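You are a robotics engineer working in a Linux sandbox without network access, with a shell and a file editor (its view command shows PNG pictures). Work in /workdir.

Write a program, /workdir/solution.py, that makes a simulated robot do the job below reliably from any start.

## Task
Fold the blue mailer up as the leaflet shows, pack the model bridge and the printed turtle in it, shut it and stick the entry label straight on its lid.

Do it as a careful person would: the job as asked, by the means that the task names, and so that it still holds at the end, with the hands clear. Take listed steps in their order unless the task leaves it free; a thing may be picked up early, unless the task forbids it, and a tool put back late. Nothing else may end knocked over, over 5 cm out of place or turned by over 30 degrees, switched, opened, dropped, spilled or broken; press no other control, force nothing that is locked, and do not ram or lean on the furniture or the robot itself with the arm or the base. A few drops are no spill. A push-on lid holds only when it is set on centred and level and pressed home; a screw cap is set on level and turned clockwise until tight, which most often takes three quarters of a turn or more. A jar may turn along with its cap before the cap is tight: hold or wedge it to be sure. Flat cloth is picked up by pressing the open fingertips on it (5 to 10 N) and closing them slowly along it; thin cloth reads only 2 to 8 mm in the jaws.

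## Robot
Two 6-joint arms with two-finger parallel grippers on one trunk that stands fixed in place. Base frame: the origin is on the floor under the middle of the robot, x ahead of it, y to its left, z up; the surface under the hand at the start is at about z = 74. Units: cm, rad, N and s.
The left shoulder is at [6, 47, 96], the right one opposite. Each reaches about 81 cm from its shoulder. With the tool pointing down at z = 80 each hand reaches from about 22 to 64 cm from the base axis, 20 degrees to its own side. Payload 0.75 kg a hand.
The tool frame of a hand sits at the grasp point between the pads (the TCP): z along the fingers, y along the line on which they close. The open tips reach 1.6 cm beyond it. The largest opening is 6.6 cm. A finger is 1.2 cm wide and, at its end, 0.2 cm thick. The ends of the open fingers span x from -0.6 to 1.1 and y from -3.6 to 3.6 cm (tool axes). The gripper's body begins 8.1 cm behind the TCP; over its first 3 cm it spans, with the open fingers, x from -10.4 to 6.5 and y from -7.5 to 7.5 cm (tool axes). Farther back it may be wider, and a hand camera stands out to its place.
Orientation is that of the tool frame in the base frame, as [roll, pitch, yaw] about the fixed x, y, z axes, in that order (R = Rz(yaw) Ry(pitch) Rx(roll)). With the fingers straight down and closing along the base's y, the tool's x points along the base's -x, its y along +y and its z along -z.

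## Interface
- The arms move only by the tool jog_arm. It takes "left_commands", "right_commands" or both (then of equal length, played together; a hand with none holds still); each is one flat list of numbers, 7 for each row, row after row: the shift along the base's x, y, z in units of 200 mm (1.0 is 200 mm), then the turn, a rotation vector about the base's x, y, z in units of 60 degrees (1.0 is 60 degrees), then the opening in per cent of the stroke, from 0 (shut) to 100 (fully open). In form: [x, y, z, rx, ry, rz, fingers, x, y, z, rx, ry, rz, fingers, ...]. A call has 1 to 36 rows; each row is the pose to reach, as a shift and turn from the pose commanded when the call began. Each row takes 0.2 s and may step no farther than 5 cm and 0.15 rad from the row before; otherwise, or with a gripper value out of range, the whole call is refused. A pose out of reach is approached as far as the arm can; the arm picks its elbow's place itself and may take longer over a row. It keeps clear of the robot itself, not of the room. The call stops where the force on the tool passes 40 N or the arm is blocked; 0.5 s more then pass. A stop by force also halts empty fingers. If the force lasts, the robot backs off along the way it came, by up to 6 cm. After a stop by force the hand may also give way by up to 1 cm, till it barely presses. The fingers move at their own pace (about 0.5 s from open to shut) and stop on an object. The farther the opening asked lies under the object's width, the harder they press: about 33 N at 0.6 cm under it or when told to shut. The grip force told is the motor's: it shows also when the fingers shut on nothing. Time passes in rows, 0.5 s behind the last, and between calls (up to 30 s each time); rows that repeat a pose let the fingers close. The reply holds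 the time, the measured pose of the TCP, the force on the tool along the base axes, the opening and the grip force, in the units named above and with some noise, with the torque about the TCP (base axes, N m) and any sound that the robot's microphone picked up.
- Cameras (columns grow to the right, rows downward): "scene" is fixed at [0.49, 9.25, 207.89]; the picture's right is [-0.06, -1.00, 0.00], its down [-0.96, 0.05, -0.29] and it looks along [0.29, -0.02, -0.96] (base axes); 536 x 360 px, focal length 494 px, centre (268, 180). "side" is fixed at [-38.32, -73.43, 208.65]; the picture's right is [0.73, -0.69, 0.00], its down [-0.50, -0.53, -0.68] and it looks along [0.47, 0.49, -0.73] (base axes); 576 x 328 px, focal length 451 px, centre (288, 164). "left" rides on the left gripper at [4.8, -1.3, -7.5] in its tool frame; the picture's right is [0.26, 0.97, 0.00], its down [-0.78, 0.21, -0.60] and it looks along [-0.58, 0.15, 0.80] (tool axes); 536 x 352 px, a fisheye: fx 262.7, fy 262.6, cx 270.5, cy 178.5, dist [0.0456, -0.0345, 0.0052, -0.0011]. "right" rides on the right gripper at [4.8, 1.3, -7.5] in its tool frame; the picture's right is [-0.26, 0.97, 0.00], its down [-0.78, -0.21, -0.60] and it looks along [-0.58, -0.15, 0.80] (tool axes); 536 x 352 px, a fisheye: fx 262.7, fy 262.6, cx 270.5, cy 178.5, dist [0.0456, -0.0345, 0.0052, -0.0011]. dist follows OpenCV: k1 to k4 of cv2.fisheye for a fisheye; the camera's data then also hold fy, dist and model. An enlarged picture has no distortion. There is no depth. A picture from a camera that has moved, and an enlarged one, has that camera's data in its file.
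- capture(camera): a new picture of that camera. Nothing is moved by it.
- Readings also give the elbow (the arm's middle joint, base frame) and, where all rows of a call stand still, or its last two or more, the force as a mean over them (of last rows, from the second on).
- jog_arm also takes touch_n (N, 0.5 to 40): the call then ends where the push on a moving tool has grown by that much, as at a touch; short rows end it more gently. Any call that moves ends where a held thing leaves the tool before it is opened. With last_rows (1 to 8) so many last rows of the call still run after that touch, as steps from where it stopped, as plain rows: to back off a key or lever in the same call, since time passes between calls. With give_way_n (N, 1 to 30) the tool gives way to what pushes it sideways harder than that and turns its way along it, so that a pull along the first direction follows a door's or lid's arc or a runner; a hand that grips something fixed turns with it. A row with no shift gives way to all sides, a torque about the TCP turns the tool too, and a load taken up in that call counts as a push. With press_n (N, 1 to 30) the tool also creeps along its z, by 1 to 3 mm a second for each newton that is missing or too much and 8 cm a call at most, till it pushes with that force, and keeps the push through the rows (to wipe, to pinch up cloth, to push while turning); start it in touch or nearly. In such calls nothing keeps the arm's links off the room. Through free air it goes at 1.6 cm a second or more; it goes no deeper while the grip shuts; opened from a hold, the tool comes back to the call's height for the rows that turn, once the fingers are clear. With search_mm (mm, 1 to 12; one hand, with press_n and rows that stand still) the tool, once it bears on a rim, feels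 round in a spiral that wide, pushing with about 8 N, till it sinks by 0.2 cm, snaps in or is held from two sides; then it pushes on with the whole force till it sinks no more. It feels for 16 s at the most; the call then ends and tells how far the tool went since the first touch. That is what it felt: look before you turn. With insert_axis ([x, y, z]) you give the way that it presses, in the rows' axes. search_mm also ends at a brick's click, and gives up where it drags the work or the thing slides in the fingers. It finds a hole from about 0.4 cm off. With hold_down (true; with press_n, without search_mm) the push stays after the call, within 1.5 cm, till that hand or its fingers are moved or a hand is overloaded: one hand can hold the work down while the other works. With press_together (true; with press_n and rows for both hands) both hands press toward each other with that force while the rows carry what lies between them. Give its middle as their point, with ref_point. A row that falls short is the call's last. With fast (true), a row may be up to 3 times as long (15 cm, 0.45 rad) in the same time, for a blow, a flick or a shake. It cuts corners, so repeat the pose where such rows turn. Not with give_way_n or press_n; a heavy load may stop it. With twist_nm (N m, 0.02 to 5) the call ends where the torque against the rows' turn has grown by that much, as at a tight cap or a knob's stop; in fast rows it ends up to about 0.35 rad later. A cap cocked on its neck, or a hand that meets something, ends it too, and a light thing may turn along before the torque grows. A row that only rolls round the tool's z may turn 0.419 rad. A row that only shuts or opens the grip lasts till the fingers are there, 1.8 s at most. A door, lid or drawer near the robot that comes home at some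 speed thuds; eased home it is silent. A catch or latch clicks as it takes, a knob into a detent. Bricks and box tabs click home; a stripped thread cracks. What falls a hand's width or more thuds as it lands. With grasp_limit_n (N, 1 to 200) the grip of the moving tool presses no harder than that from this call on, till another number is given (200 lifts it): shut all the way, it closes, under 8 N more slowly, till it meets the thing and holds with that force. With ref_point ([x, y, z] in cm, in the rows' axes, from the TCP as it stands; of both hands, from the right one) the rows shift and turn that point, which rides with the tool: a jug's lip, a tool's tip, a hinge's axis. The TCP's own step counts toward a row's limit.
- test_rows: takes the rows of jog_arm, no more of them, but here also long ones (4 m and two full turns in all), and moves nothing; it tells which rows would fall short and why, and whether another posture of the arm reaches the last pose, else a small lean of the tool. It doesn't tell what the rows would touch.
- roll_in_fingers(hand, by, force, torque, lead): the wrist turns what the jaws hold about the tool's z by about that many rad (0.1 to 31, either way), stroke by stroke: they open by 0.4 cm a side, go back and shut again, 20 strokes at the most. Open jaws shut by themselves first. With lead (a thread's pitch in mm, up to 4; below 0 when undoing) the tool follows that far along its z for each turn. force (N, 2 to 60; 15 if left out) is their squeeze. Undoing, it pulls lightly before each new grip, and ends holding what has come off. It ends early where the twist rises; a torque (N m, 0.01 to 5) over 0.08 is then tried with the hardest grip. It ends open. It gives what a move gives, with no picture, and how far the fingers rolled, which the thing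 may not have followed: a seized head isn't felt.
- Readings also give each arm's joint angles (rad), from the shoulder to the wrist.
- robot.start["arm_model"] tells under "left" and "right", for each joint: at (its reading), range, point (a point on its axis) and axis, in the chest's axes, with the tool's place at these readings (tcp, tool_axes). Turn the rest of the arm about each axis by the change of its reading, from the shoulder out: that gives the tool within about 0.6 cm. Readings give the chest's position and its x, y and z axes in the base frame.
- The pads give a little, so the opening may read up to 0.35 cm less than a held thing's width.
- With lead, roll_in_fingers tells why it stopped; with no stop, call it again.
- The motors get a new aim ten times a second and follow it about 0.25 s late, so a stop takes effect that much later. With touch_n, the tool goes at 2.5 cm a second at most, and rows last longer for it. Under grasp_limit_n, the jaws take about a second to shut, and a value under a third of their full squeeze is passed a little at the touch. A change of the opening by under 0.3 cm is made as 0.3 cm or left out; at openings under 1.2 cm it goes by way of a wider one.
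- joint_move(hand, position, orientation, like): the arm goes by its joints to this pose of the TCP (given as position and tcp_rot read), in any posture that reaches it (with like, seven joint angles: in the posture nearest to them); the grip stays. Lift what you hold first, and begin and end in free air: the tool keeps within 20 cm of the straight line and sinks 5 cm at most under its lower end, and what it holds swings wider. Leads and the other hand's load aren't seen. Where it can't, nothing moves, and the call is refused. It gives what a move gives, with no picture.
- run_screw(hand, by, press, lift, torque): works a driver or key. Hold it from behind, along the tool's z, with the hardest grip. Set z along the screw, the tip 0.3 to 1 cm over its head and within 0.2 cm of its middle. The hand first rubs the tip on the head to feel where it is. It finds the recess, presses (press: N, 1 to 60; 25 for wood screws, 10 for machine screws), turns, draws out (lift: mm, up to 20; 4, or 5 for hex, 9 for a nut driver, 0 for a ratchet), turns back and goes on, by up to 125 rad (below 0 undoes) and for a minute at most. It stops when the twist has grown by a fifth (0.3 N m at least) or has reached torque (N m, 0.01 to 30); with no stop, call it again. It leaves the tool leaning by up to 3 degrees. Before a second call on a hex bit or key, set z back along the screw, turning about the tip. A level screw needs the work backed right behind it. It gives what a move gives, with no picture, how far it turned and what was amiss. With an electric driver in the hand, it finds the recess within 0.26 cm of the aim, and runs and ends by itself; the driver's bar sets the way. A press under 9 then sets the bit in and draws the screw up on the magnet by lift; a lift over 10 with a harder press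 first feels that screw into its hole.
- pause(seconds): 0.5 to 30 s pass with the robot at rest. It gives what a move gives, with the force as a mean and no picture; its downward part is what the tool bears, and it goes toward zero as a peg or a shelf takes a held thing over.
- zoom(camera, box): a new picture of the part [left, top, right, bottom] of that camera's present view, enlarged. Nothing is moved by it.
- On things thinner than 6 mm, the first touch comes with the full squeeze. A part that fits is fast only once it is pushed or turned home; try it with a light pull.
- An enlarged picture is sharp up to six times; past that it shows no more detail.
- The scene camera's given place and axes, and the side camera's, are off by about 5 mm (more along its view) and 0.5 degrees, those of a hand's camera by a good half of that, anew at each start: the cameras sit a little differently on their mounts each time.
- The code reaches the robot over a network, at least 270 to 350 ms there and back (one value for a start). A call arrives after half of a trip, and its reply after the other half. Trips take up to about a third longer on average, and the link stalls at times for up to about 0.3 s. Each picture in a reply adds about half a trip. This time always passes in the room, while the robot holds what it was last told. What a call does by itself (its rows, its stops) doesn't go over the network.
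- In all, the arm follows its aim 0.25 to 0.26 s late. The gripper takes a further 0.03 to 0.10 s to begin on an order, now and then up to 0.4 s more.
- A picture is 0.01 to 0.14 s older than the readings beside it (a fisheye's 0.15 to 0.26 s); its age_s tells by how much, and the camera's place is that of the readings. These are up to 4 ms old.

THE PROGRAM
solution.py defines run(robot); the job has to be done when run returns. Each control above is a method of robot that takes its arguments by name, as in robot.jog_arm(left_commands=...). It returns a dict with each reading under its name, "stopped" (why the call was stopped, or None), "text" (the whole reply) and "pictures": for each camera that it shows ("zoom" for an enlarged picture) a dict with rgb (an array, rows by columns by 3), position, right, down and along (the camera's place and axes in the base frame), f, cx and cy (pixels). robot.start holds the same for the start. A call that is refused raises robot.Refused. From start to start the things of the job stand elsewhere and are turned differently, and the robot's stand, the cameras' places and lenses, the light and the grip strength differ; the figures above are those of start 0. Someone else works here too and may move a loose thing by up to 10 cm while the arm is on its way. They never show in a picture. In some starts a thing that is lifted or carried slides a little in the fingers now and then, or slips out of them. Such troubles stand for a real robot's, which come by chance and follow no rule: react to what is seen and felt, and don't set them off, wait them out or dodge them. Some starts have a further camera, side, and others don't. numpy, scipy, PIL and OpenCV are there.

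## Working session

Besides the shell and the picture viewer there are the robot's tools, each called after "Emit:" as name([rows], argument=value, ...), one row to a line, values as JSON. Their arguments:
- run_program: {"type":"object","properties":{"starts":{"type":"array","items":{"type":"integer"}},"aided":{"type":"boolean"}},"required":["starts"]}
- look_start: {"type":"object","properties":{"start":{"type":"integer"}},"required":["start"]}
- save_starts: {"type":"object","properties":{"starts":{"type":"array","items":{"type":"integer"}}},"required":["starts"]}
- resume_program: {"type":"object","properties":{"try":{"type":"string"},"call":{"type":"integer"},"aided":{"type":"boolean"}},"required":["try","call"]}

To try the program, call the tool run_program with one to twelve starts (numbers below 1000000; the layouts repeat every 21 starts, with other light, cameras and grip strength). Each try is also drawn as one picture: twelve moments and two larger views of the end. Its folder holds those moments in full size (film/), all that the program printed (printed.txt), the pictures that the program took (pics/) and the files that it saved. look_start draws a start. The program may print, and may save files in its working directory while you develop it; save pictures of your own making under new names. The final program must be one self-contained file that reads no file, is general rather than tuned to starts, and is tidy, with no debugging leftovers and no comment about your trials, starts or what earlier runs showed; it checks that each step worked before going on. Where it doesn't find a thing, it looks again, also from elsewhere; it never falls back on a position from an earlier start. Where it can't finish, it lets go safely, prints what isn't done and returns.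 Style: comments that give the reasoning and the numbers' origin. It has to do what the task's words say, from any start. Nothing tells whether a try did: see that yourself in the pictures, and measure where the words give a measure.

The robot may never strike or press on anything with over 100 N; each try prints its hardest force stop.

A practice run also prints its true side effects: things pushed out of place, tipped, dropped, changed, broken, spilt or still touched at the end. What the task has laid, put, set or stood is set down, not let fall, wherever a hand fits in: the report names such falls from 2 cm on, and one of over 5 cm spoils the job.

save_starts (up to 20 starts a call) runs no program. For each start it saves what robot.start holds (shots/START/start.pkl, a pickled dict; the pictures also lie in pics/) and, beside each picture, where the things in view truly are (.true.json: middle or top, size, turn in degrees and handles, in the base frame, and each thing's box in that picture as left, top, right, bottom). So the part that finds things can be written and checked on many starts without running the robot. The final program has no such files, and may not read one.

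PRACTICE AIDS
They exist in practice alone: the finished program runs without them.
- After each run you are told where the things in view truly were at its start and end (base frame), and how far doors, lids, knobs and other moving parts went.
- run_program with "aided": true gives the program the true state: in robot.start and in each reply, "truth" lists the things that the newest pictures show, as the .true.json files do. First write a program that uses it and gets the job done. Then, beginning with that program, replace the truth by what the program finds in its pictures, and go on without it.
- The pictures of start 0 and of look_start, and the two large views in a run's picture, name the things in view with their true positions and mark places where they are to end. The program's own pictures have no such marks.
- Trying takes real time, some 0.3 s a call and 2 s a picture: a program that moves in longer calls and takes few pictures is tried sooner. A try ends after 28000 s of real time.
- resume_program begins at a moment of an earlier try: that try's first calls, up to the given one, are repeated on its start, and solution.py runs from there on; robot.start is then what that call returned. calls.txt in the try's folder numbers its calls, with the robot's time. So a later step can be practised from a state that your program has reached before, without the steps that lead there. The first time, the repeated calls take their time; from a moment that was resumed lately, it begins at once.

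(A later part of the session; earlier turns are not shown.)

Emit:
run_program(starts=[116,117,118,119,120,121,122,123,124,125,126])

```text
start 116: the program ran to its end; ended at 1337 s after 590 calls; force stops 0; side effects: none; picture: runs/121_start116/film.png
truly, at the start (base frame, cm): blue mailer middle [42.2, 7.8, 74.1], turned 46.0 degrees; model bridge middle [53.2, 36.7, 74.9], turned 54.0 degrees; blue mailer inside top [42.0, 8.1, 74.3], turned 46.0 degrees; printed turtle middle [62.5, 12.3, 74.8], turned -155.0 degrees; entry label middle [47.5, -19.5, 81.5], turned -125.0 degrees; blue mailer left inner wall middle [29.8, -5.2, 74.1], turned to 0.0 degrees (shut 90.0, open 0.0); blue mailer right lid wing middle [38.3, 25.1, 74.1], turned to 0.0 degrees (shut 90.0, open 0.0); blue mailer left wall top middle [31.9, -2.9, 74.1], turned to -0.0 degrees (shut 90.0, open 0.0); blue mailer lid middle [31.5, 18.1, 74.1], turned to -0.0 degrees (shut 90.0, open 0.0); blue mailer left outer wall middle [34.1, -0.6, 74.1], turned to -0.0 degrees (shut 90.0, open 0.0); blue mailer tuck flap middle [26.5, 22.9, 74.1], turned to -0.0 degrees (shut 90.0, open 0.0); blue mailer right back ear middle [44.2, 20.5, 74.1], turned to 0.0 degrees (shut 90.0, open 0.0); blue mailer back wall middle [36.8, 13.0, 74.1], turned to -0.0 degrees (shut 90.0, open 0.0); blue mailer left back ear middle [29.7, 5.3, 74.1], turned to 0.0 degrees (shut 90.0, open 0.0); blue mailer left front ear middle [40.3, -4.9, 74.1], turned to -0.0 degrees (shut 90.0, open 0.0); blue mailer left lid wing middle [24.8, 11.0, 74.1], turned to 0.0 degrees (shut 90.0, open 0.0)
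truly, at the end (base frame, cm): blue mailer middle [37.9, -1.1, 74.1], turned -102.0 degrees; model bridge middle [38.1, 1.6, 75.2], turned -102.0 degrees; blue mailer inside top [38.3, -1.2, 74.3], turned -102.0 degrees; printed turtle middle [36.4, -4.4, 75.1], turned 168.0 degrees; entry label middle [37.5, -2.8, 79.8], turned -102.0 degrees; label feeder middle [51.4, -22.2, 77.7], turned -125.0 degrees; blue mailer right wall top middle [36.2, -9.5, 79.9], turned to 78.4 degrees (shut 90.0, open 0.0)
truly, parts that move: blue mailer left inner wall turns from 90 (shut) to 0 (open) degrees: 0 at the start, 0 to 132 on the way, 88.3 at the end; blue mailer right lid wing turns from 90 (shut) to 0 (open) degrees: 0 at the start, -7.2 to 152.4 on the way, 90.7 at the end; blue mailer left wall top turns from 90 (shut) to 0 (open) degrees: -0 at the start, -0.1 to 92.4 on the way, 91 at the end; blue mailer lid turns from 90 (shut) to 0 (open) degrees: -0 at the start, -98.1 to 91.5 on the way, 91.5 at the end; blue mailer left outer wall turns from 90 (shut) to 0 (open) degrees: -0 at the start, -0.1 to 90.5 on the way, 89.5 at the end; blue mailer tuck flap turns from 90 (shut) to 0 (open) degrees: -0 at the start, -0.1 to 126.2 on the way, 88 at the end; blue mailer right back ear turns from 90 (shut) to 0 (open) degrees: 0 at the start, -77.1 to 164.2 on the way, 89.4 at the end; blue mailer back wall turns from 90 (shut) to 0 (open) degrees: -0 at the start, -0 to 160.9 on the way, 91.3 at the end
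The mailer is folded, packed, shut and labelled.

start 117: the program ran to its end; ended at 1191 s after 504 calls; force stops 0; side effects: none; picture: runs/121_start117/film.png
truly, at the start (base frame, cm): blue mailer middle [38.9, 7.0, 74.1], turned -106.0 degrees; model bridge middle [53.2, 34.7, 74.9], turned 105.0 degrees; blue mailer inside top [39.3, 6.9, 74.3], turned -106.0 degrees; printed turtle middle [43.7, 44.1, 74.8], turned 39.0 degrees; entry label middle [61.0, -20.6, 81.5], turned -99.0 degrees; blue mailer right wall top middle [34.7, -7.3, 74.1], turned to -0.0 degrees (shut 90.0, open 0.0); blue mailer right outer wall middle [35.6, -4.2, 74.1], turned to -0.0 degrees (shut 90.0, open 0.0); blue mailer right inner wall middle [33.9, -10.3, 74.1], turned to -0.0 degrees (shut 90.0, open 0.0); blue mailer right front ear middle [28.9, -1.0, 74.1], turned to -0.0 degrees (shut 90.0, open 0.0); blue mailer right back ear middle [43.0, -5.1, 74.1], turned to 0.0 degrees (shut 90.0, open 0.0); blue mailer right lid wing middle [50.4, -6.5, 74.1], turned to 0.0 degrees (shut 90.0, open 0.0); blue mailer front wall middle [31.7, 9.1, 74.1], turned to 0.0 degrees (shut 90.0, open 0.0); blue mailer back wall middle [46.1, 4.9, 74.1], turned to -0.0 degrees (shut 90.0, open 0.0); blue mailer left inner wall middle [43.9, 24.3, 74.1], turned to -0.0 degrees (shut 90.0, open 0.0); blue mailer lid middle [53.2, 2.8, 74.1], turned to -0.0 degrees (shut 90.0, open 0.0); blue mailer left wall top middle [43.1, 21.3, 74.1], turned to -0.0 degrees (shut 90.0, open 0.0)
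truly, at the end (base frame, cm): blue mailer middle [37.8, -5.4, 74.1], turned -91.0 degrees; model bridge middle [38.0, -2.7, 75.2], turned -90.0 degrees; blue mailer inside top [38.2, -5.4, 74.3], turned -91.0 degrees; printed turtle middle [38.9, -9.1, 75.1], turned -2.0 degrees; entry label middle [37.5, -7.1, 79.8], turned -91.0 degrees; blue mailer right wall top middle [37.7, -13.9, 79.9], turned to 90.3 degrees (shut 90.0, open 0.0); blue mailer right front ear middle [35.0, -13.8, 76.9], turned to 89.4 degrees (shut 90.0, open 0.0); blue mailer right outer wall middle [37.6, -14.2, 77.0], turned to 89.5 degrees (shut 90.0, open 0.0); blue mailer right inner wall middle [37.7, -13.5, 77.1], turned to 89.0 degrees (shut 90.0, open 0.0); blue mailer right lid wing middle [37.8, -13.0, 77.6], turned to 90.6 degrees (shut 90.0, open 0.0); blue mailer right back ear middle [40.2, -13.9, 76.8], turned to 89.4 degrees (shut 90.0, open 0.0)
truly, parts that move: blue mailer right wall top turns from 90 (shut) to 0 (open) degrees: -0 at the start, -0.1 to 92 on the way, 90.3 at the end; blue mailer right outer wall turns from 90 (shut) to 0 (open) degrees: -0 at the start, -0 to 90.5 on the way, 89.5 at the end; blue mailer right inner wall turns from 90 (shut) to 0 (open) degrees: -0 at the start, -0 to 110.7 on the way, 89 at the end; blue mailer right front ear turns from 90 (shut) to 0 (open) degrees: -0 at the start, -23 to 155.1 on the way, 89.4 at the end; blue mailer right back ear turns from 90 (shut) to 0 (open) degrees: 0 at the start, -76.7 to 155.9 on the way, 89.4 at the end; blue mailer right lid wing turns from 90 (shut) to 0 (open) degrees: 0 at the start, -7.3 to 152.6 on the way, 90.6 at the end; blue mailer front wall turns from 90 (shut) to 0 (open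) degrees: 0 at the start, 0 to 146.5 on the way, 89.2 at the end; blue mailer back wall turns from 90 (shut) to 0 (open) degrees: -0 at the start, -0 to 160.9 on the way, 91.3 at the end
The mailer is folded, packed, shut and labelled.

start 118: the program ran to its end; ended at 1212 s after 541 calls; force stops 0; side effects: none; picture: runs/121_start118/film.png
truly, at the start (base frame, cm): blue mailer middle [29.8, -9.0, 74.1], turned -75.0 degrees; model bridge middle [44.5, 15.3, 74.9], turned 132.0 degrees; blue mailer inside top [30.2, -8.9, 74.3], turned -75.0 degrees; printed turtle middle [46.8, 26.4, 74.8], turned -13.0 degrees; entry label middle [47.8, -35.9, 81.5], turned -108.0 degrees; blue mailer left back ear middle [34.2, 3.0, 74.1], turned to 0.0 degrees (shut 90.0, open 0.0); blue mailer left lid wing middle [41.7, 4.2, 74.1], turned to 0.0 degrees (shut 90.0, open 0.0); blue mailer left wall top middle [26.0, 5.4, 74.1], turned to -0.0 degrees (shut 90.0, open 0.0); blue mailer left inner wall middle [25.2, 8.3, 74.1], turned to -0.0 degrees (shut 90.0, open 0.0); blue mailer left outer wall middle [26.8, 2.3, 74.1], turned to -0.0 degrees (shut 90.0, open 0.0); blue mailer back wall middle [37.1, -7.1, 74.1], turned to -0.0 degrees (shut 90.0, open 0.0); blue mailer left front ear middle [20.0, -0.8, 74.1], turned to -0.0 degrees (shut 90.0, open 0.0); blue mailer lid middle [44.2, -5.2, 74.1], turned to -0.0 degrees (shut 90.0, open 0.0); blue mailer right wall top middle [33.7, -23.4, 74.1], turned to -0.0 degrees (shut 90.0, open 0.0); blue mailer right outer wall middle [32.8, -20.3, 74.1], turned to -0.0 degrees (shut 90.0, open 0.0); blue mailer right inner wall middle [34.4, -26.4, 74.1], turned to -0.0 degrees (shut 90.0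, open 0.0)
truly, at the end (base frame, cm): blue mailer middle [35.0, -5.6, 74.1], turned -66.0 degrees; model bridge middle [34.3, -2.9, 75.2], turned -66.0 degrees; blue mailer inside top [35.4, -5.5, 74.3], turned -66.0 degrees; printed turtle middle [36.1, -9.2, 75.1], turned -157.0 degrees; entry label middle [35.7, -7.7, 79.8], turned -65.0 degrees; label feeder middle [52.4, -37.4, 77.7], turned -108.0 degrees; blue mailer right front ear middle [36.1, -14.5, 76.9], turned to 89.4 degrees (shut 90.0, open 0.0); blue mailer right wall top middle [38.5, -13.4, 79.8], turned to 94.5 degrees (shut 90.0, open 0.0); blue mailer right outer wall middle [38.7, -13.7, 77.0], turned to 89.5 degrees (shut 90.0, open 0.0); blue mailer right inner wall middle [38.4, -13.1, 77.0], turned to 84.8 degrees (shut 90.0, open 0.0); blue mailer right lid wing middle [38.3, -12.6, 77.6], turned to 90.6 degrees (shut 90.0, open 0.0); blue mailer right back ear middle [40.9, -12.3, 76.8], turned to 89.4 degrees (shut 90.0, open 0.0)
truly, parts that move: blue mailer left back ear turns from 90 (shut) to 0 (open) degrees: 0 at the start, -77 to 161.6 on the way, 89.4 at the end; blue mailer left lid wing turns from 90 (shut) to 0 (open) degrees: 0 at the start, 0 to 151.2 on the way, 89.9 at the end; blue mailer left wall top turns from 90 (shut) to 0 (open) degrees: -0 at the start, -0.1 to 94.1 on the way, 93.9 at the end; blue mailer left inner wall turns from 90 (shut) to 0 (open) degrees: -0 at the start, -0 to 105.1 on the way, 85.3 at the end; blue mailer left outer wall turns from 90 (shut) to 0 (open) degrees: -0 at the start, -0 to 90.4 on the way, 89.5 at the end; blue mailer back wall turns from 90 (shut) to 0 (open) degrees: -0 at the start, -0 to 160.5 on the way, 91.2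 at the end; blue mailer left front ear turns from 90 (shut) to 0 (open) degrees: -0 at the start, -27.3 to 158 on the way, 89.4 at the end; blue mailer lid turns from 90 (shut) to 0 (open) degrees: -0 at the start, -97.4 to 91.5 on the way, 91.5 at the end
The mailer is folded, packed, shut and labelled.

start 119: the program ran to its end; ended at 1352 s after 572 calls; force stops 0; side effects: none; picture: runs/121_start119/film.png
truly, at the start (base frame, cm): blue mailer middle [37.8, 12.0, 74.1], turned -172.0 degrees; model bridge middle [35.0, 44.9, 74.9], turned 100.0 degrees; blue mailer inside top [37.9, 11.6, 74.3], turned -172.0 degrees; printed turtle middle [24.5, 37.9, 74.8], turned -34.0 degrees; entry label middle [35.6, -25.5, 81.5], turned -111.0 degrees; blue mailer right back ear middle [28.4, 3.3, 74.1], turned to 0.0 degrees (shut 90.0, open 0.0); blue mailer right outer wall middle [26.2, 10.4, 74.1], turned to -0.0 degrees (shut 90.0, open 0.0); blue mailer right lid wing middle [30.2, -4.0, 74.1], turned to 0.0 degrees (shut 90.0, open 0.0); blue mailer right wall top middle [23.1, 10.0, 74.1], turned to -0.0 degrees (shut 90.0, open 0.0); blue mailer back wall middle [38.9, 4.6, 74.1], turned to -0.0 degrees (shut 90.0, open 0.0); blue mailer right inner wall middle [20.0, 9.6, 74.1], turned to -0.0 degrees (shut 90.0, open 0.0); blue mailer lid middle [39.9, -2.7, 74.1], turned to -0.0 degrees (shut 90.0, open 0.0); blue mailer right front ear middle [26.4, 17.9, 74.1], turned to -0.0 degrees (shut 90.0, open 0.0); blue mailer front wall middle [36.8, 19.4, 74.1], turned to 0.0 degrees (shut 90.0, open 0.0); blue mailer tuck flap middle [40.8, -9.6, 74.1], turned to -0.0 degrees (shut 90.0, open 0.0); blue mailer left front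 ear middle [47.2, 20.7, 74.1], turned to -0.0 degrees (shut 90.0, open 0.0)
truly, at the end (base frame, cm): blue mailer middle [38.4, -5.9, 74.1], turned -85.0 degrees; model bridge middle [38.3, -3.5, 75.2], turned 94.0 degrees; blue mailer inside top [38.8, -5.8, 74.3], turned -85.0 degrees; printed turtle middle [38.3, -9.6, 75.1], turned -175.0 degrees; entry label middle [35.6, -25.5, 81.5], turned -111.0 degrees; label feeder middle [40.0, -27.3, 77.7], turned -111.0 degrees; blue mailer right wall top middle [39.1, -14.4, 79.9], turned to 81.3 degrees (shut 90.0, open 0.0); blue mailer right front ear middle [36.5, -14.6, 76.9], turned to 89.4 degrees (shut 90.0, open 0.0); blue mailer right outer wall middle [39.2, -14.7, 77.0], turned to 89.6 degrees (shut 90.0, open 0.0); blue mailer right inner wall middle [39.1, -14.0, 77.2], turned to 97.9 degrees (shut 90.0, open 0.0); blue mailer right lid wing middle [39.2, -13.6, 77.6], turned to 89.6 degrees (shut 90.0, open 0.0); blue mailer right back ear middle [41.7, -14.1, 76.8], turned to 89.4 degrees (shut 90.0, open 0.0)
truly, parts that move: blue mailer right back ear turns from 90 (shut) to 0 (open) degrees: 0 at the start, -77 to 155.1 on the way, 89.4 at the end; blue mailer right outer wall turns from 90 (shut) to 0 (open) degrees: -0 at the start, -0 to 90.5 on the way, 89.6 at the end; blue mailer right lid wing turns from 90 (shut) to 0 (open) degrees: 0 at the start, -6.1 to 150.6 on the way, 89.6 at the end; blue mailer right wall top turns from 90 (shut) to 0 (open) degrees: -0 at the start, -0.1 to 83.2 on the way, 81.3 at the end; blue mailer back wall turns from 90 (shut) to 0 (open) degrees: -0 at the start, -0.1 to 160.9 on the way, 91.3 at the end; blue mailer right inner wall turns from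 90 (shut) to 0 (open) degrees: -0 at the start, -0 to 128.5 on the way, 97.9 at the end; blue mailer lid turns from 90 (shut) to 0 (open) degrees: -0 at the start, -98.4 to 91.5 on the way, 91.5 at the end; blue mailer right front ear turns from 90 (shut) to 0 (open) degrees: -0 at the start, -25.3 to 156.1 on the way, 89.4 at the end
Stopped, because the lid does not stay shut. Not done: shut the lid; stick the label on.

start 120: the program ran to its end; ended at 1306 s after 567 calls; force stops 0; side effects: none; picture: runs/121_start120/film.png
truly, at the start (base frame, cm): blue mailer middle [31.4, 3.0, 74.1], turned -90.0 degrees; model bridge middle [40.3, 29.0, 74.9], turned 64.0 degrees; blue mailer inside top [31.8, 3.0, 74.3], turned -90.0 degrees; printed turtle middle [52.0, 28.6, 74.8], turned -155.0 degrees; entry label middle [45.5, -19.0, 81.5], turned -125.0 degrees; blue mailer right outer wall middle [31.5, -8.7, 74.1], turned to -0.0 degrees (shut 90.0, open 0.0); blue mailer right wall top middle [31.5, -11.9, 74.1], turned to -0.0 degrees (shut 90.0, open 0.0); blue mailer right back ear middle [38.8, -7.4, 74.1], turned to 0.0 degrees (shut 90.0, open 0.0); blue mailer right inner wall middle [31.5, -15.0, 74.1], turned to -0.0 degrees (shut 90.0, open 0.0); blue mailer right front ear middle [24.1, -7.5, 74.1], turned to -0.0 degrees (shut 90.0, open 0.0); blue mailer right lid wing middle [46.3, -6.6, 74.1], turned to 0.0 degrees (shut 90.0, open 0.0); blue mailer back wall middle [38.9, 3.1, 74.1], turned to -0.0 degrees (shut 90.0, open 0.0); blue mailer front wall middle [23.9, 2.9, 74.1], turned to 0.0 degrees (shut 90.0, open 0.0); label feeder middle [49.4, -21.8, 77.7], turned -125.0 degrees; blue mailer lid middle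 [46.2, 3.1, 74.1], turned to -0.0 degrees (shut 90.0, open 0.0); blue mailer left inner wall middle [31.2, 21.0, 74.1], turned to -0.0 degrees (shut 90.0, open 0.0)
truly, at the end (base frame, cm): blue mailer middle [42.7, 0.1, 74.1], turned -91.0 degrees; model bridge middle [42.8, 2.8, 75.2], turned -92.0 degrees; blue mailer inside top [43.1, 0.1, 74.3], turned -91.0 degrees; printed turtle middle [43.2, -3.6, 75.1], turned -3.0 degrees; entry label middle [42.4, -1.7, 79.8], turned -91.0 degrees; label feeder middle [49.4, -21.8, 77.7], turned -125.0 degrees
truly, parts that move: blue mailer right outer wall turns from 90 (shut) to 0 (open) degrees: -0 at the start, -0 to 90.5 on the way, 89.5 at the end; blue mailer right wall top turns from 90 (shut) to 0 (open) degrees: -0 at the start, -0.2 to 91.2 on the way, 89.1 at the end; blue mailer right back ear turns from 90 (shut) to 0 (open) degrees: 0 at the start, -76.6 to 163 on the way, 89.4 at the end; blue mailer right inner wall turns from 90 (shut) to 0 (open) degrees: -0 at the start, -0 to 126.9 on the way, 90.2 at the end; blue mailer right front ear turns from 90 (shut) to 0 (open) degrees: -0 at the start, -10 to 154.4 on the way, 89.4 at the end; blue mailer right lid wing turns from 90 (shut) to 0 (open) degrees: 0 at the start, -7.8 to 152.5 on the way, 90.8 at the end; blue mailer back wall turns from 90 (shut) to 0 (open) degrees: -0 at the start, -0 to 160.8 on the way, 91.3 at the end; blue mailer front wall turns from 90 (shut) to 0 (open) degrees: 0 at the start, 0 to 141.3 on the way, 89.1 at the end
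The mailer is folded, packed, shut and labelled.

start 121: the program ran to its end; ended at 1181 s after 519 calls; force stops 0; side effects: none; picture: runs/121_start121/film.png
truly, at the start (base frame, cm): blue mailer middle [33.4, -4.8, 74.1], turned -92.0 degrees; model bridge middle [43.3, 13.5, 74.9], turned -117.0 degrees; blue mailer inside top [33.8, -4.9, 74.3], turned -92.0 degrees; printed turtle middle [46.2, 24.2, 74.8], turned -172.0 degrees; entry label middle [45.3, -29.4, 81.5], turned -119.0 degrees; blue mailer left wall top middle [33.9, 10.0, 74.1], turned to -0.0 degrees (shut 90.0, open 0.0); blue mailer left inner wall middle [34.0, 13.1, 74.1], turned to -0.0 degrees (shut 90.0, open 0.0); blue mailer left outer wall middle [33.8, 6.8, 74.1], turned to -0.0 degrees (shut 90.0, open 0.0); blue mailer left front ear middle [26.4, 5.9, 74.1], turned to -0.0 degrees (shut 90.0, open 0.0); blue mailer left back ear middle [41.1, 5.4, 74.1], turned to 0.0 degrees (shut 90.0, open 0.0); blue mailer right wall top middle [33.0, -19.7, 74.1], turned to -0.0 degrees (shut 90.0, open 0.0); blue mailer right outer wall middle [33.1, -16.5, 74.1], turned to -0.0 degrees (shut 90.0, open 0.0); blue mailer right back ear middle [40.4, -15.6, 74.1], turned to 0.0 degrees (shut 90.0, open 0.0); blue mailer right inner wall middle [32.9, -22.8, 74.1], turned to -0.0 degrees (shut 90.0, open 0.0); blue mailer right front ear middle [25.8, -15.1, 74.1], turned to -0.0 degrees (shut 90.0, open 0.0); blue mailer right lid wing middle [47.9, -15.1, 74.1], turned to 0.0 degrees (shut 90.0, open 0.0)
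truly, at the end (base frame, cm): blue mailer middle [37.8, -6.1, 74.1], turned -87.0 degrees; model bridge middle [37.7, -3.1, 75.2], turned 93.0 degrees; blue mailer inside top [38.2, -6.1, 74.3], turned -87.0 degrees; printed turtle middle [38.4, -9.7, 75.1], turned 2.0 degrees; entry label middle [37.9, -7.9, 79.8], turned -86.0 degrees; label feeder middle [49.4, -31.8, 77.7], turned -119.0 degrees; blue mailer right wall top middle [38.4, -14.6, 79.9], turned to 90.1 degrees (shut 90.0, open 0.0); blue mailer right front ear middle [35.7, -14.7, 76.9], turned to 89.4 degrees (shut 90.0, open 0.0); blue mailer right outer wall middle [38.4, -14.9, 77.0], turned to 89.5 degrees (shut 90.0, open 0.0); blue mailer right inner wall middle [38.3, -14.2, 77.1], turned to 89.1 degrees (shut 90.0, open 0.0); blue mailer right lid wing middle [38.5, -13.7, 77.6], turned to 91.1 degrees (shut 90.0, open 0.0); blue mailer right back ear middle [40.9, -14.4, 76.8], turned to 89.4 degrees (shut 90.0, open 0.0)
truly, parts that move: blue mailer left wall top turns from 90 (shut) to 0 (open) degrees: -0 at the start, -0.1 to 93.3 on the way, 91 at the end; blue mailer left inner wall turns from 90 (shut) to 0 (open) degrees: -0 at the start, -0 to 130.8 on the way, 88.3 at the end; blue mailer left outer wall turns from 90 (shut) to 0 (open) degrees: -0 at the start, -0.1 to 90.5 on the way, 89.5 at the end; blue mailer left front ear turns from 90 (shut) to 0 (open) degrees: -0 at the start, -24.7 to 155.1 on the way, 89.4 at the end; blue mailer left back ear turns from 90 (shut) to 0 (open) degrees: 0 at the start, -78 to 156.1 on the way, 89.4 at the end; blue mailer right wall top turns from 90 (shut) to 0 (open) degrees: -0 at the start, -0.2 to 92.1 on the way, 90.1 at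 the end; blue mailer right outer wall turns from 90 (shut) to 0 (open) degrees: -0 at the start, -0 to 90.5 on the way, 89.5 at the end; blue mailer right back ear turns from 90 (shut) to 0 (open) degrees: 0 at the start, -77 to 157.8 on the way, 89.4 at the end
The mailer is folded, packed, shut and labelled.

start 122: the program ran to its end; ended at 1223 s after 530 calls; force stops 0; side effects: none; picture: runs/121_start122/film.png
truly, at the start (base frame, cm): blue mailer middle [39.4, 3.1, 74.1], turned -65.0 degrees; model bridge middle [64.3, 27.1, 74.9], turned -36.0 degrees; blue mailer inside top [39.8, 3.3, 74.3], turned -65.0 degrees; printed turtle middle [34.6, 30.2, 74.8], turned -130.0 degrees; entry label middle [54.4, -20.8, 81.5], turned -79.0 degrees; blue mailer left back ear middle [41.7, 15.7, 74.1], turned to 0.0 degrees (shut 90.0, open 0.0); blue mailer left inner wall middle [31.9, 19.4, 74.1], turned to -0.0 degrees (shut 90.0, open 0.0); blue mailer left wall top middle [33.2, 16.6, 74.1], turned to -0.0 degrees (shut 90.0, open 0.0); blue mailer left outer wall middle [34.5, 13.7, 74.1], turned to -0.0 degrees (shut 90.0, open 0.0); blue mailer left lid wing middle [48.8, 18.2, 74.1], turned to 0.0 degrees (shut 90.0, open 0.0); blue mailer left front ear middle [28.3, 9.5, 74.1], turned to -0.0 degrees (shut 90.0, open 0.0); blue mailer back wall middle [46.2, 6.3, 74.1], turned to -0.0 degrees (shut 90.0, open 0.0); blue mailer right front ear middle [37.2, -9.5, 74.1], turned to -0.0 degrees (shut 90.0, open 0.0); blue mailer lid middle [52.9, 9.3, 74.1], turned to -0.0 degrees (shut 90.0, open 0.0); blue mailer front wall middle [32.6, 0.0, 74.1], turned to 0.0 degrees (shut 90.0, open 0.0); blue mailer right outer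 wall middle [44.3, -7.5, 74.1], turned to -0.0 degrees (shut 90.0, open 0.0)
truly, at the end (base frame, cm): blue mailer middle [38.0, -2.3, 74.1], turned -101.0 degrees; model bridge middle [38.6, 0.1, 75.2], turned -100.0 degrees; blue mailer inside top [38.4, -2.4, 74.3], turned -101.0 degrees; printed turtle middle [36.8, -5.8, 75.1], turned 169.0 degrees; entry label middle [37.3, -4.2, 79.8], turned -100.0 degrees; blue mailer right wall top middle [36.3, -10.7, 79.8], turned to 92.1 degrees (shut 90.0, open 0.0); blue mailer right outer wall middle [36.3, -11.0, 77.0], turned to 89.5 degrees (shut 90.0, open 0.0)
truly, parts that move: blue mailer left back ear turns from 90 (shut) to 0 (open) degrees: 0 at the start, -78.3 to 157.5 on the way, 89.4 at the end; blue mailer left inner wall turns from 90 (shut) to 0 (open) degrees: -0 at the start, -0 to 131.1 on the way, 89.7 at the end; blue mailer left wall top turns from 90 (shut) to 0 (open) degrees: -0 at the start, -0.1 to 92.8 on the way, 89.6 at the end; blue mailer left outer wall turns from 90 (shut) to 0 (open) degrees: -0 at the start, -0 to 90.5 on the way, 89.5 at the end; blue mailer left lid wing turns from 90 (shut) to 0 (open) degrees: 0 at the start, 0 to 149.3 on the way, 88.9 at the end; blue mailer left front ear turns from 90 (shut) to 0 (open) degrees: -0 at the start, -21.5 to 157.5 on the way, 89.4 at the end; blue mailer back wall turns from 90 (shut) to 0 (open) degrees: -0 at the start, -0 to 160.9 on the way, 91.3 at the end; blue mailer right front ear turns from 90 (shut) to 0 (open) degrees: -0 at the start, -21.5 to 158.1 on the way, 89.4 at the end
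The mailer is folded, packed, shut and labelled.

start 123: the program ran to its end; ended at 1321 s after 549 calls; force stops 0; side effects: none; picture: runs/121_start123/film.png
truly, at the start (base frame, cm): blue mailer middle [39.8, 17.8, 74.1], turned -107.0 degrees; model bridge middle [55.5, 33.5, 74.9], turned -151.0 degrees; blue mailer inside top [40.2, 17.7, 74.3], turned -107.0 degrees; printed turtle middle [40.5, 44.3, 74.8], turned -52.0 degrees; entry label middle [46.5, -22.7, 81.5], turned -66.0 degrees; blue mailer right inner wall middle [34.5, 0.6, 74.1], turned to -0.0 degrees (shut 90.0, open 0.0); blue mailer right wall top middle [35.5, 3.6, 74.1], turned to -0.0 degrees (shut 90.0, open 0.0); blue mailer right front ear middle [29.7, 9.9, 74.1], turned to -0.0 degrees (shut 90.0, open 0.0); blue mailer right outer wall middle [36.4, 6.6, 74.1], turned to -0.0 degrees (shut 90.0, open 0.0); blue mailer left front ear middle [35.9, 30.0, 74.1], turned to -0.0 degrees (shut 90.0, open 0.0); blue mailer left inner wall middle [45.1, 35.0, 74.1], turned to -0.0 degrees (shut 90.0, open 0.0); blue mailer left wall top middle [44.2, 32.0, 74.1], turned to -0.0 degrees (shut 90.0, open 0.0); blue mailer left outer wall middle [43.2, 29.0, 74.1], turned to -0.0 degrees (shut 90.0, open 0.0); blue mailer right back ear middle [43.8, 5.6, 74.1], turned to 0.0 degrees (shut 90.0, open 0.0); blue mailer front wall middle [32.7, 20.0, 74.1], turned to 0.0 degrees (shut 90.0, open 0.0); blue mailer left back ear middle [49.9, 25.7, 74.1], turned to 0.0 degrees (shut 90.0, open 0.0)
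truly, at the end (base frame, cm): blue mailer middle [38.4, -1.7, 74.1], turned -99.0 degrees; model bridge middle [39.1, 1.1, 75.2], turned 79.0 degrees; blue mailer inside top [38.8, -1.7, 74.3], turned -99.0 degrees; printed turtle middle [37.2, -5.1, 75.1], turned 169.0 degrees; entry label middle [38.3, -3.6, 79.8], turned -100.0 degrees; label feeder middle [50.8, -20.8, 77.7], turned -66.0 degrees; blue mailer right wall top middle [37.1, -10.1, 79.8], turned to 90.8 degrees (shut 90.0, open 0.0)
truly, parts that move: blue mailer right inner wall turns from 90 (shut) to 0 (open) degrees: -0 at the start, -0 to 103.5 on the way, 88.5 at the end; blue mailer right wall top turns from 90 (shut) to 0 (open) degrees: -0 at the start, -0.2 to 92.3 on the way, 90.8 at the end; blue mailer right front ear turns from 90 (shut) to 0 (open) degrees: -0 at the start, -13.3 to 153.5 on the way, 89.4 at the end; blue mailer right outer wall turns from 90 (shut) to 0 (open) degrees: -0 at the start, -0 to 90.5 on the way, 89.5 at the end; blue mailer left front ear turns from 90 (shut) to 0 (open) degrees: -0 at the start, -13.3 to 159.9 on the way, 89.4 at the end; blue mailer left inner wall turns from 90 (shut) to 0 (open) degrees: -0 at the start, -0 to 132.4 on the way, 90 at the end; blue mailer left wall top turns from 90 (shut) to 0 (open) degrees: -0 at the start, -0.1 to 90.9 on the way, 89.3 at the end; blue mailer left outer wall turns from 90 (shut) to 0 (open) degrees: -0 at the start, -0 to 90.5 on the way, 89.5 at the end
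The mailer is folded, packed, shut and labelled.

start 124: the program ran to its end; ended at 1226 s after 529 calls; force stops 0; side effects: none; picture: runs/121_start124/film.png
truly, at the start (base frame, cm): blue mailer middle [36.9, 4.8, 74.1], turned -91.0 degrees; model bridge middle [38.9, 35.0, 74.9], turned 71.0 degrees; blue mailer inside top [37.3, 4.8, 74.3], turned -91.0 degrees; printed turtle middle [52.4, 36.6, 74.8], turned 14.0 degrees; entry label middle [50.8, -24.1, 81.5], turned -113.0 degrees; blue mailer right front ear middle [29.3, -5.5, 74.1], turned to -0.0 degrees (shut 90.0, open 0.0); blue mailer right outer wall middle [36.7, -6.9, 74.1], turned to -0.0 degrees (shut 90.0, open 0.0); blue mailer front wall middle [29.4, 5.0, 74.1], turned to 0.0 degrees (shut 90.0, open 0.0); blue mailer right wall top middle [36.6, -10.1, 74.1], turned to -0.0 degrees (shut 90.0, open 0.0); blue mailer right inner wall middle [36.5, -13.2, 74.1], turned to -0.0 degrees (shut 90.0, open 0.0); blue mailer left inner wall middle [37.2, 22.8, 74.1], turned to -0.0 degrees (shut 90.0, open 0.0); blue mailer left wall top middle [37.2, 19.7, 74.1], turned to -0.0 degrees (shut 90.0, open 0.0); blue mailer left outer wall middle [37.1, 16.5, 74.1], turned to -0.0 degrees (shut 90.0, open 0.0); blue mailer right back ear middle [44.0, -5.8, 74.1], turned to 0.0 degrees (shut 90.0, open 0.0); blue mailer left front ear middle [29.7, 15.5, 74.1], turned to -0.0 degrees (shut 90.0, open 0.0); blue mailer left back ear middle [44.4, 15.2, 74.1], turned to 0.0 degrees (shut 90.0, open 0.0)
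truly, at the end (base frame, cm): blue mailer middle [37.5, -6.6, 74.1], turned -87.0 degrees; model bridge middle [37.6, -3.7, 75.2], turned -88.0 degrees; blue mailer inside top [37.9, -6.6, 74.3], turned -87.0 degrees; printed turtle middle [38.7, -10.2, 75.1], turned 2.0 degrees; entry label middle [37.6, -8.5, 79.8], turned -87.0 degrees; blue mailer right wall top middle [37.9, -15.1, 79.8], turned to 91.2 degrees (shut 90.0, open 0.0); blue mailer right front ear middle [35.2, -15.2, 76.9], turned to 89.4 degrees (shut 90.0, open 0.0); blue mailer right outer wall middle [37.9, -15.4, 77.0], turned to 89.5 degrees (shut 90.0, open 0.0); blue mailer right inner wall middle [37.9, -14.7, 77.1], turned to 88.0 degrees (shut 90.0, open 0.0); blue mailer right lid wing middle [38.0, -14.2, 77.6], turned to 91.5 degrees (shut 90.0, open 0.0); label feeder middle [55.2, -25.9, 77.7], turned -113.0 degrees; blue mailer right back ear middle [40.5, -15.0, 76.8], turned to 89.4 degrees (shut 90.0, open 0.0)
truly, parts that move: blue mailer right front ear turns from 90 (shut) to 0 (open) degrees: -0 at the start, -17.9 to 154.5 on the way, 89.4 at the end; blue mailer right outer wall turns from 90 (shut) to 0 (open) degrees: -0 at the start, -0 to 90.4 on the way, 89.5 at the end; blue mailer front wall turns from 90 (shut) to 0 (open) degrees: 0 at the start, 0 to 144.6 on the way, 89.1 at the end; blue mailer right wall top turns from 90 (shut) to 0 (open) degrees: -0 at the start, -0.1 to 92.8 on the way, 91.2 at the end; blue mailer right inner wall turns from 90 (shut) to 0 (open) degrees: -0 at the start, -0 to 110 on the way, 88 at the end; blue mailer left inner wall turns from 90 (shut) to 0 (open) degrees: -0 at the start, -0 to 133.6 on the way, 88.4 at the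 end; blue mailer left wall top turns from 90 (shut) to 0 (open) degrees: -0 at the start, -0.1 to 93 on the way, 90.9 at the end; blue mailer left outer wall turns from 90 (shut) to 0 (open) degrees: -0 at the start, -0 to 90.5 on the way, 89.5 at the end
The mailer is folded, packed, shut and labelled.

start 125: the program ran to its end; ended at 1145 s after 484 calls; force stops 0; side effects: none; picture: runs/121_start125/film.png
truly, at the start (base frame, cm): blue mailer middle [32.6, -7.4, 74.1], turned -93.0 degrees; model bridge middle [28.2, 28.3, 74.9], turned 95.0 degrees; blue mailer inside top [33.0, -7.4, 74.3], turned -93.0 degrees; printed turtle middle [58.2, 18.2, 74.8], turned 46.0 degrees; entry label middle [48.5, -33.5, 81.5], turned -55.0 degrees; blue mailer right outer wall middle [32.0, -19.1, 74.1], turned to -0.0 degrees (shut 90.0, open 0.0); blue mailer right wall top middle [31.8, -22.3, 74.1], turned to -0.0 degrees (shut 90.0, open 0.0); blue mailer right front ear middle [24.7, -17.5, 74.1], turned to -0.0 degrees (shut 90.0, open 0.0); blue mailer right back ear middle [39.4, -18.3, 74.1], turned to 0.0 degrees (shut 90.0, open 0.0); blue mailer right inner wall middle [31.7, -25.4, 74.1], turned to -0.0 degrees (shut 90.0, open 0.0); blue mailer front wall middle [25.1, -7.0, 74.1], turned to 0.0 degrees (shut 90.0, open 0.0); blue mailer back wall middle [40.1, -7.8, 74.1], turned to -0.0 degrees (shut 90.0, open 0.0); blue mailer left front ear middle [25.8, 3.5, 74.1], turned to -0.0 degrees (shut 90.0, open 0.0); blue mailer left wall top middle [33.4, 7.5, 74.1], turned to -0.0 degrees (shut 90.0, open 0.0); blue mailer left outer wall middle [33.2, 4.3, 74.1], turned to -0.0 degrees (shut 90.0, open 0.0); blue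 mailer left inner wall middle [33.5, 10.6, 74.1], turned to -0.0 degrees (shut 90.0, open 0.0)
truly, at the end (base frame, cm): blue mailer middle [31.6, 13.9, 74.1], turned -101.0 degrees; model bridge middle [32.2, 16.8, 75.2], turned -101.0 degrees; blue mailer inside top [32.0, 13.9, 74.3], turned -101.0 degrees; printed turtle middle [30.1, 10.6, 75.1], turned 169.0 degrees; entry label middle [48.5, -33.5, 81.5], turned -55.0 degrees; blue mailer left wall top middle [33.2, 22.3, 79.8], turned to 93.2 degrees (shut 90.0, open 0.0); blue mailer left front ear middle [30.6, 22.8, 76.8], turned to 89.4 degrees (shut 90.0, open 0.0); blue mailer left outer wall middle [33.3, 22.6, 77.0], turned to 89.5 degrees (shut 90.0, open 0.0); blue mailer left inner wall middle [33.1, 21.9, 77.0], turned to 86.0 degrees (shut 90.0, open 0.0); blue mailer left lid wing middle [40.3, 20.2, 83.9], turned to 89.5 degrees (shut 90.0, open 0.0); blue mailer left back ear middle [35.8, 21.8, 76.8], turned to 89.4 degrees (shut 90.0, open 0.0); label feeder middle [52.5, -30.7, 77.7], turned -55.0 degrees; blue mailer front wall middle [27.1, 14.8, 77.0], turned to 90.5 degrees (shut 90.0, open 0.0); blue mailer lid middle [40.0, 12.4, 82.2], turned to -59.1 degrees (shut 90.0, open 0.0); blue mailer tuck flap middle [43.8, 11.7, 87.0], turned to 58.7 degrees (shut 90.0, open 0.0); blue mailer back wall middle [36.2, 13.1, 77.0], turned to 90.1 degrees (shut 90.0, open 0.0)
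truly, parts that move: blue mailer right outer wall turns from 90 (shut) to 0 (open) degrees: -0 at the start, -0 to 90.4 on the way, 89.5 at the end; blue mailer right wall top turns from 90 (shut) to 0 (open) degrees: -0 at the start, -0.1 to 93.8 on the way, 91.1 at the end; blue mailer right front ear turns from 90 (shut) to 0 (open) degrees: -0 at the start, -30.1 to 158.1 on the way, 89.4 at the end; blue mailer right back ear turns from 90 (shut) to 0 (open) degrees: 0 at the start, -76.9 to 157.9 on the way, 89.4 at the end; blue mailer right inner wall turns from 90 (shut) to 0 (open) degrees: -0 at the start, -0 to 110.5 on the way, 88.2 at the end; blue mailer front wall turns from 90 (shut) to 0 (open) degrees: 0 at the start, 0 to 149.1 on the way, 90.5 at the end; blue mailer back wall turns from 90 (shut) to 0 (open) degrees: -0 at the start, -0 to 160.8 on the way, 90.1 at the end; blue mailer left front ear turns from 90 (shut) to 0 (open) degrees: -0 at the start, -30.1 to 158.6 on the way, 89.4 at the end
Stopped, because the right lid wing does not stay in. Not done: fold the lid's right wing; shut the lid; stick the label on.

start 126: the program ran to its end; ended at 1209 s after 524 calls; force stops 1, the hardest at 42 N; side effects: none; picture: runs/121_start126/film.png
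truly, at the start (base frame, cm): blue mailer middle [30.5, 4.3, 74.1], turned -100.0 degrees; model bridge middle [44.1, 23.2, 74.9], turned -120.0 degrees; blue mailer inside top [30.9, 4.2, 74.3], turned -100.0 degrees; printed turtle middle [40.2, 38.0, 74.8], turned 129.0 degrees; entry label middle [48.7, -19.2, 81.5], turned -116.0 degrees; blue mailer right back ear middle [36.0, -7.3, 74.1], turned to 0.0 degrees (shut 90.0, open 0.0); blue mailer right outer wall middle [28.6, -7.2, 74.1], turned to -0.0 degrees (shut 90.0, open 0.0); blue mailer right wall top middle [28.0, -10.4, 74.1], turned to -0.0 degrees (shut 90.0, open 0.0); blue mailer right lid wing middle [43.5, -7.8, 74.1], turned to 0.0 degrees (shut 90.0, open 0.0); blue mailer back wall middle [37.9, 3.1, 74.1], turned to -0.0 degrees (shut 90.0, open 0.0); blue mailer right inner wall middle [27.5, -13.4, 74.1], turned to -0.0 degrees (shut 90.0, open 0.0); blue mailer right front ear middle [21.5, -4.8, 74.1], turned to -0.0 degrees (shut 90.0, open 0.0); blue mailer lid middle [45.1, 1.9, 74.1], turned to -0.0 degrees (shut 90.0, open 0.0); blue mailer front wall middle [23.1, 5.5, 74.1], turned to 0.0 degrees (shut 90.0, open 0.0); blue mailer left inner wall middle [33.5, 22.0, 74.1], turned to -0.0 degrees (shut 90.0, open 0.0); blue mailer tuck flap middle [52.0, 0.7, 74.1], turned to -0.0 degrees (shut 90.0, open 0.0)
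truly, at the end (base frame, cm): blue mailer middle [30.2, -16.0, 74.1], turned -83.0 degrees; model bridge middle [27.7, -12.7, 75.2], turned 86.0 degrees; blue mailer inside top [30.6, -16.0, 74.3], turned -83.0 degrees; printed turtle middle [29.4, -19.0, 75.1], turned -163.0 degrees; entry label middle [29.8, -17.8, 79.8], turned -82.0 degrees; blue mailer right wall top middle [31.2, -24.5, 79.8], turned to 90.9 degrees (shut 90.0, open 0.0); blue mailer right front ear middle [28.5, -24.8, 76.9], turned to 89.4 degrees (shut 90.0, open 0.0); blue mailer right outer wall middle [31.2, -24.8, 77.0], turned to 89.5 degrees (shut 90.0, open 0.0); blue mailer right inner wall middle [31.1, -24.1, 77.1], turned to 88.4 degrees (shut 90.0, open 0.0); blue mailer right lid wing middle [31.2, -23.7, 77.6], turned to 89.0 degrees (shut 90.0, open 0.0); blue mailer right back ear middle [33.7, -24.2, 76.8], turned to 89.4 degrees (shut 90.0, open 0.0); blue mailer lid middle [30.2, -16.0, 79.6], turned to 91.5 degrees (shut 90.0, open 0.0); blue mailer front wall middle [25.5, -16.6, 77.0], turned to 89.1 degrees (shut 90.0, open 0.0); blue mailer tuck flap middle [25.8, -16.5, 76.9], turned to 88.0 degrees (shut 90.0, open 0.0); blue mailer back wall middle [34.7, -15.5, 77.0], turned to 91.3 degrees (shut 90.0, open 0.0); label feeder middle [53.0, -21.3, 77.7], turned -116.0 degrees
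truly, parts that move: blue mailer right back ear turns from 90 (shut) to 0 (open) degrees: 0 at the start, -76.7 to 167.6 on the way, 89.4 at the end; blue mailer right outer wall turns from 90 (shut) to 0 (open) degrees: -0 at the start, -0 to 90.4 on the way, 89.5 at the end; blue mailer right wall top turns from 90 (shut) to 0 (open) degrees: -0 at the start, -0.2 to 92.1 on the way, 90.9 at the end; blue mailer right lid wing turns from 90 (shut) to 0 (open) degrees: 0 at the start, -5.9 to 151.2 on the way, 89 at the end; blue mailer back wall turns from 90 (shut) to 0 (open) degrees: -0 at the start, -0 to 161.1 on the way, 91.3 at the end; blue mailer right inner wall turns from 90 (shut) to 0 (open) degrees: -0 at the start, -0 to 106.5 on the way, 88.4 at the end; blue mailer right front ear turns from 90 (shut) to 0 (open) degrees: -0 at the start, -16.2 to 155.6 on the way, 89.4 at the end; blue mailer lid turns from 90 (shut) to 0 (open) degrees: -0 at the start, -101.4 to 91.5 on the way, 91.5 at the end
The mailer is folded, packed, shut and labelled.
```

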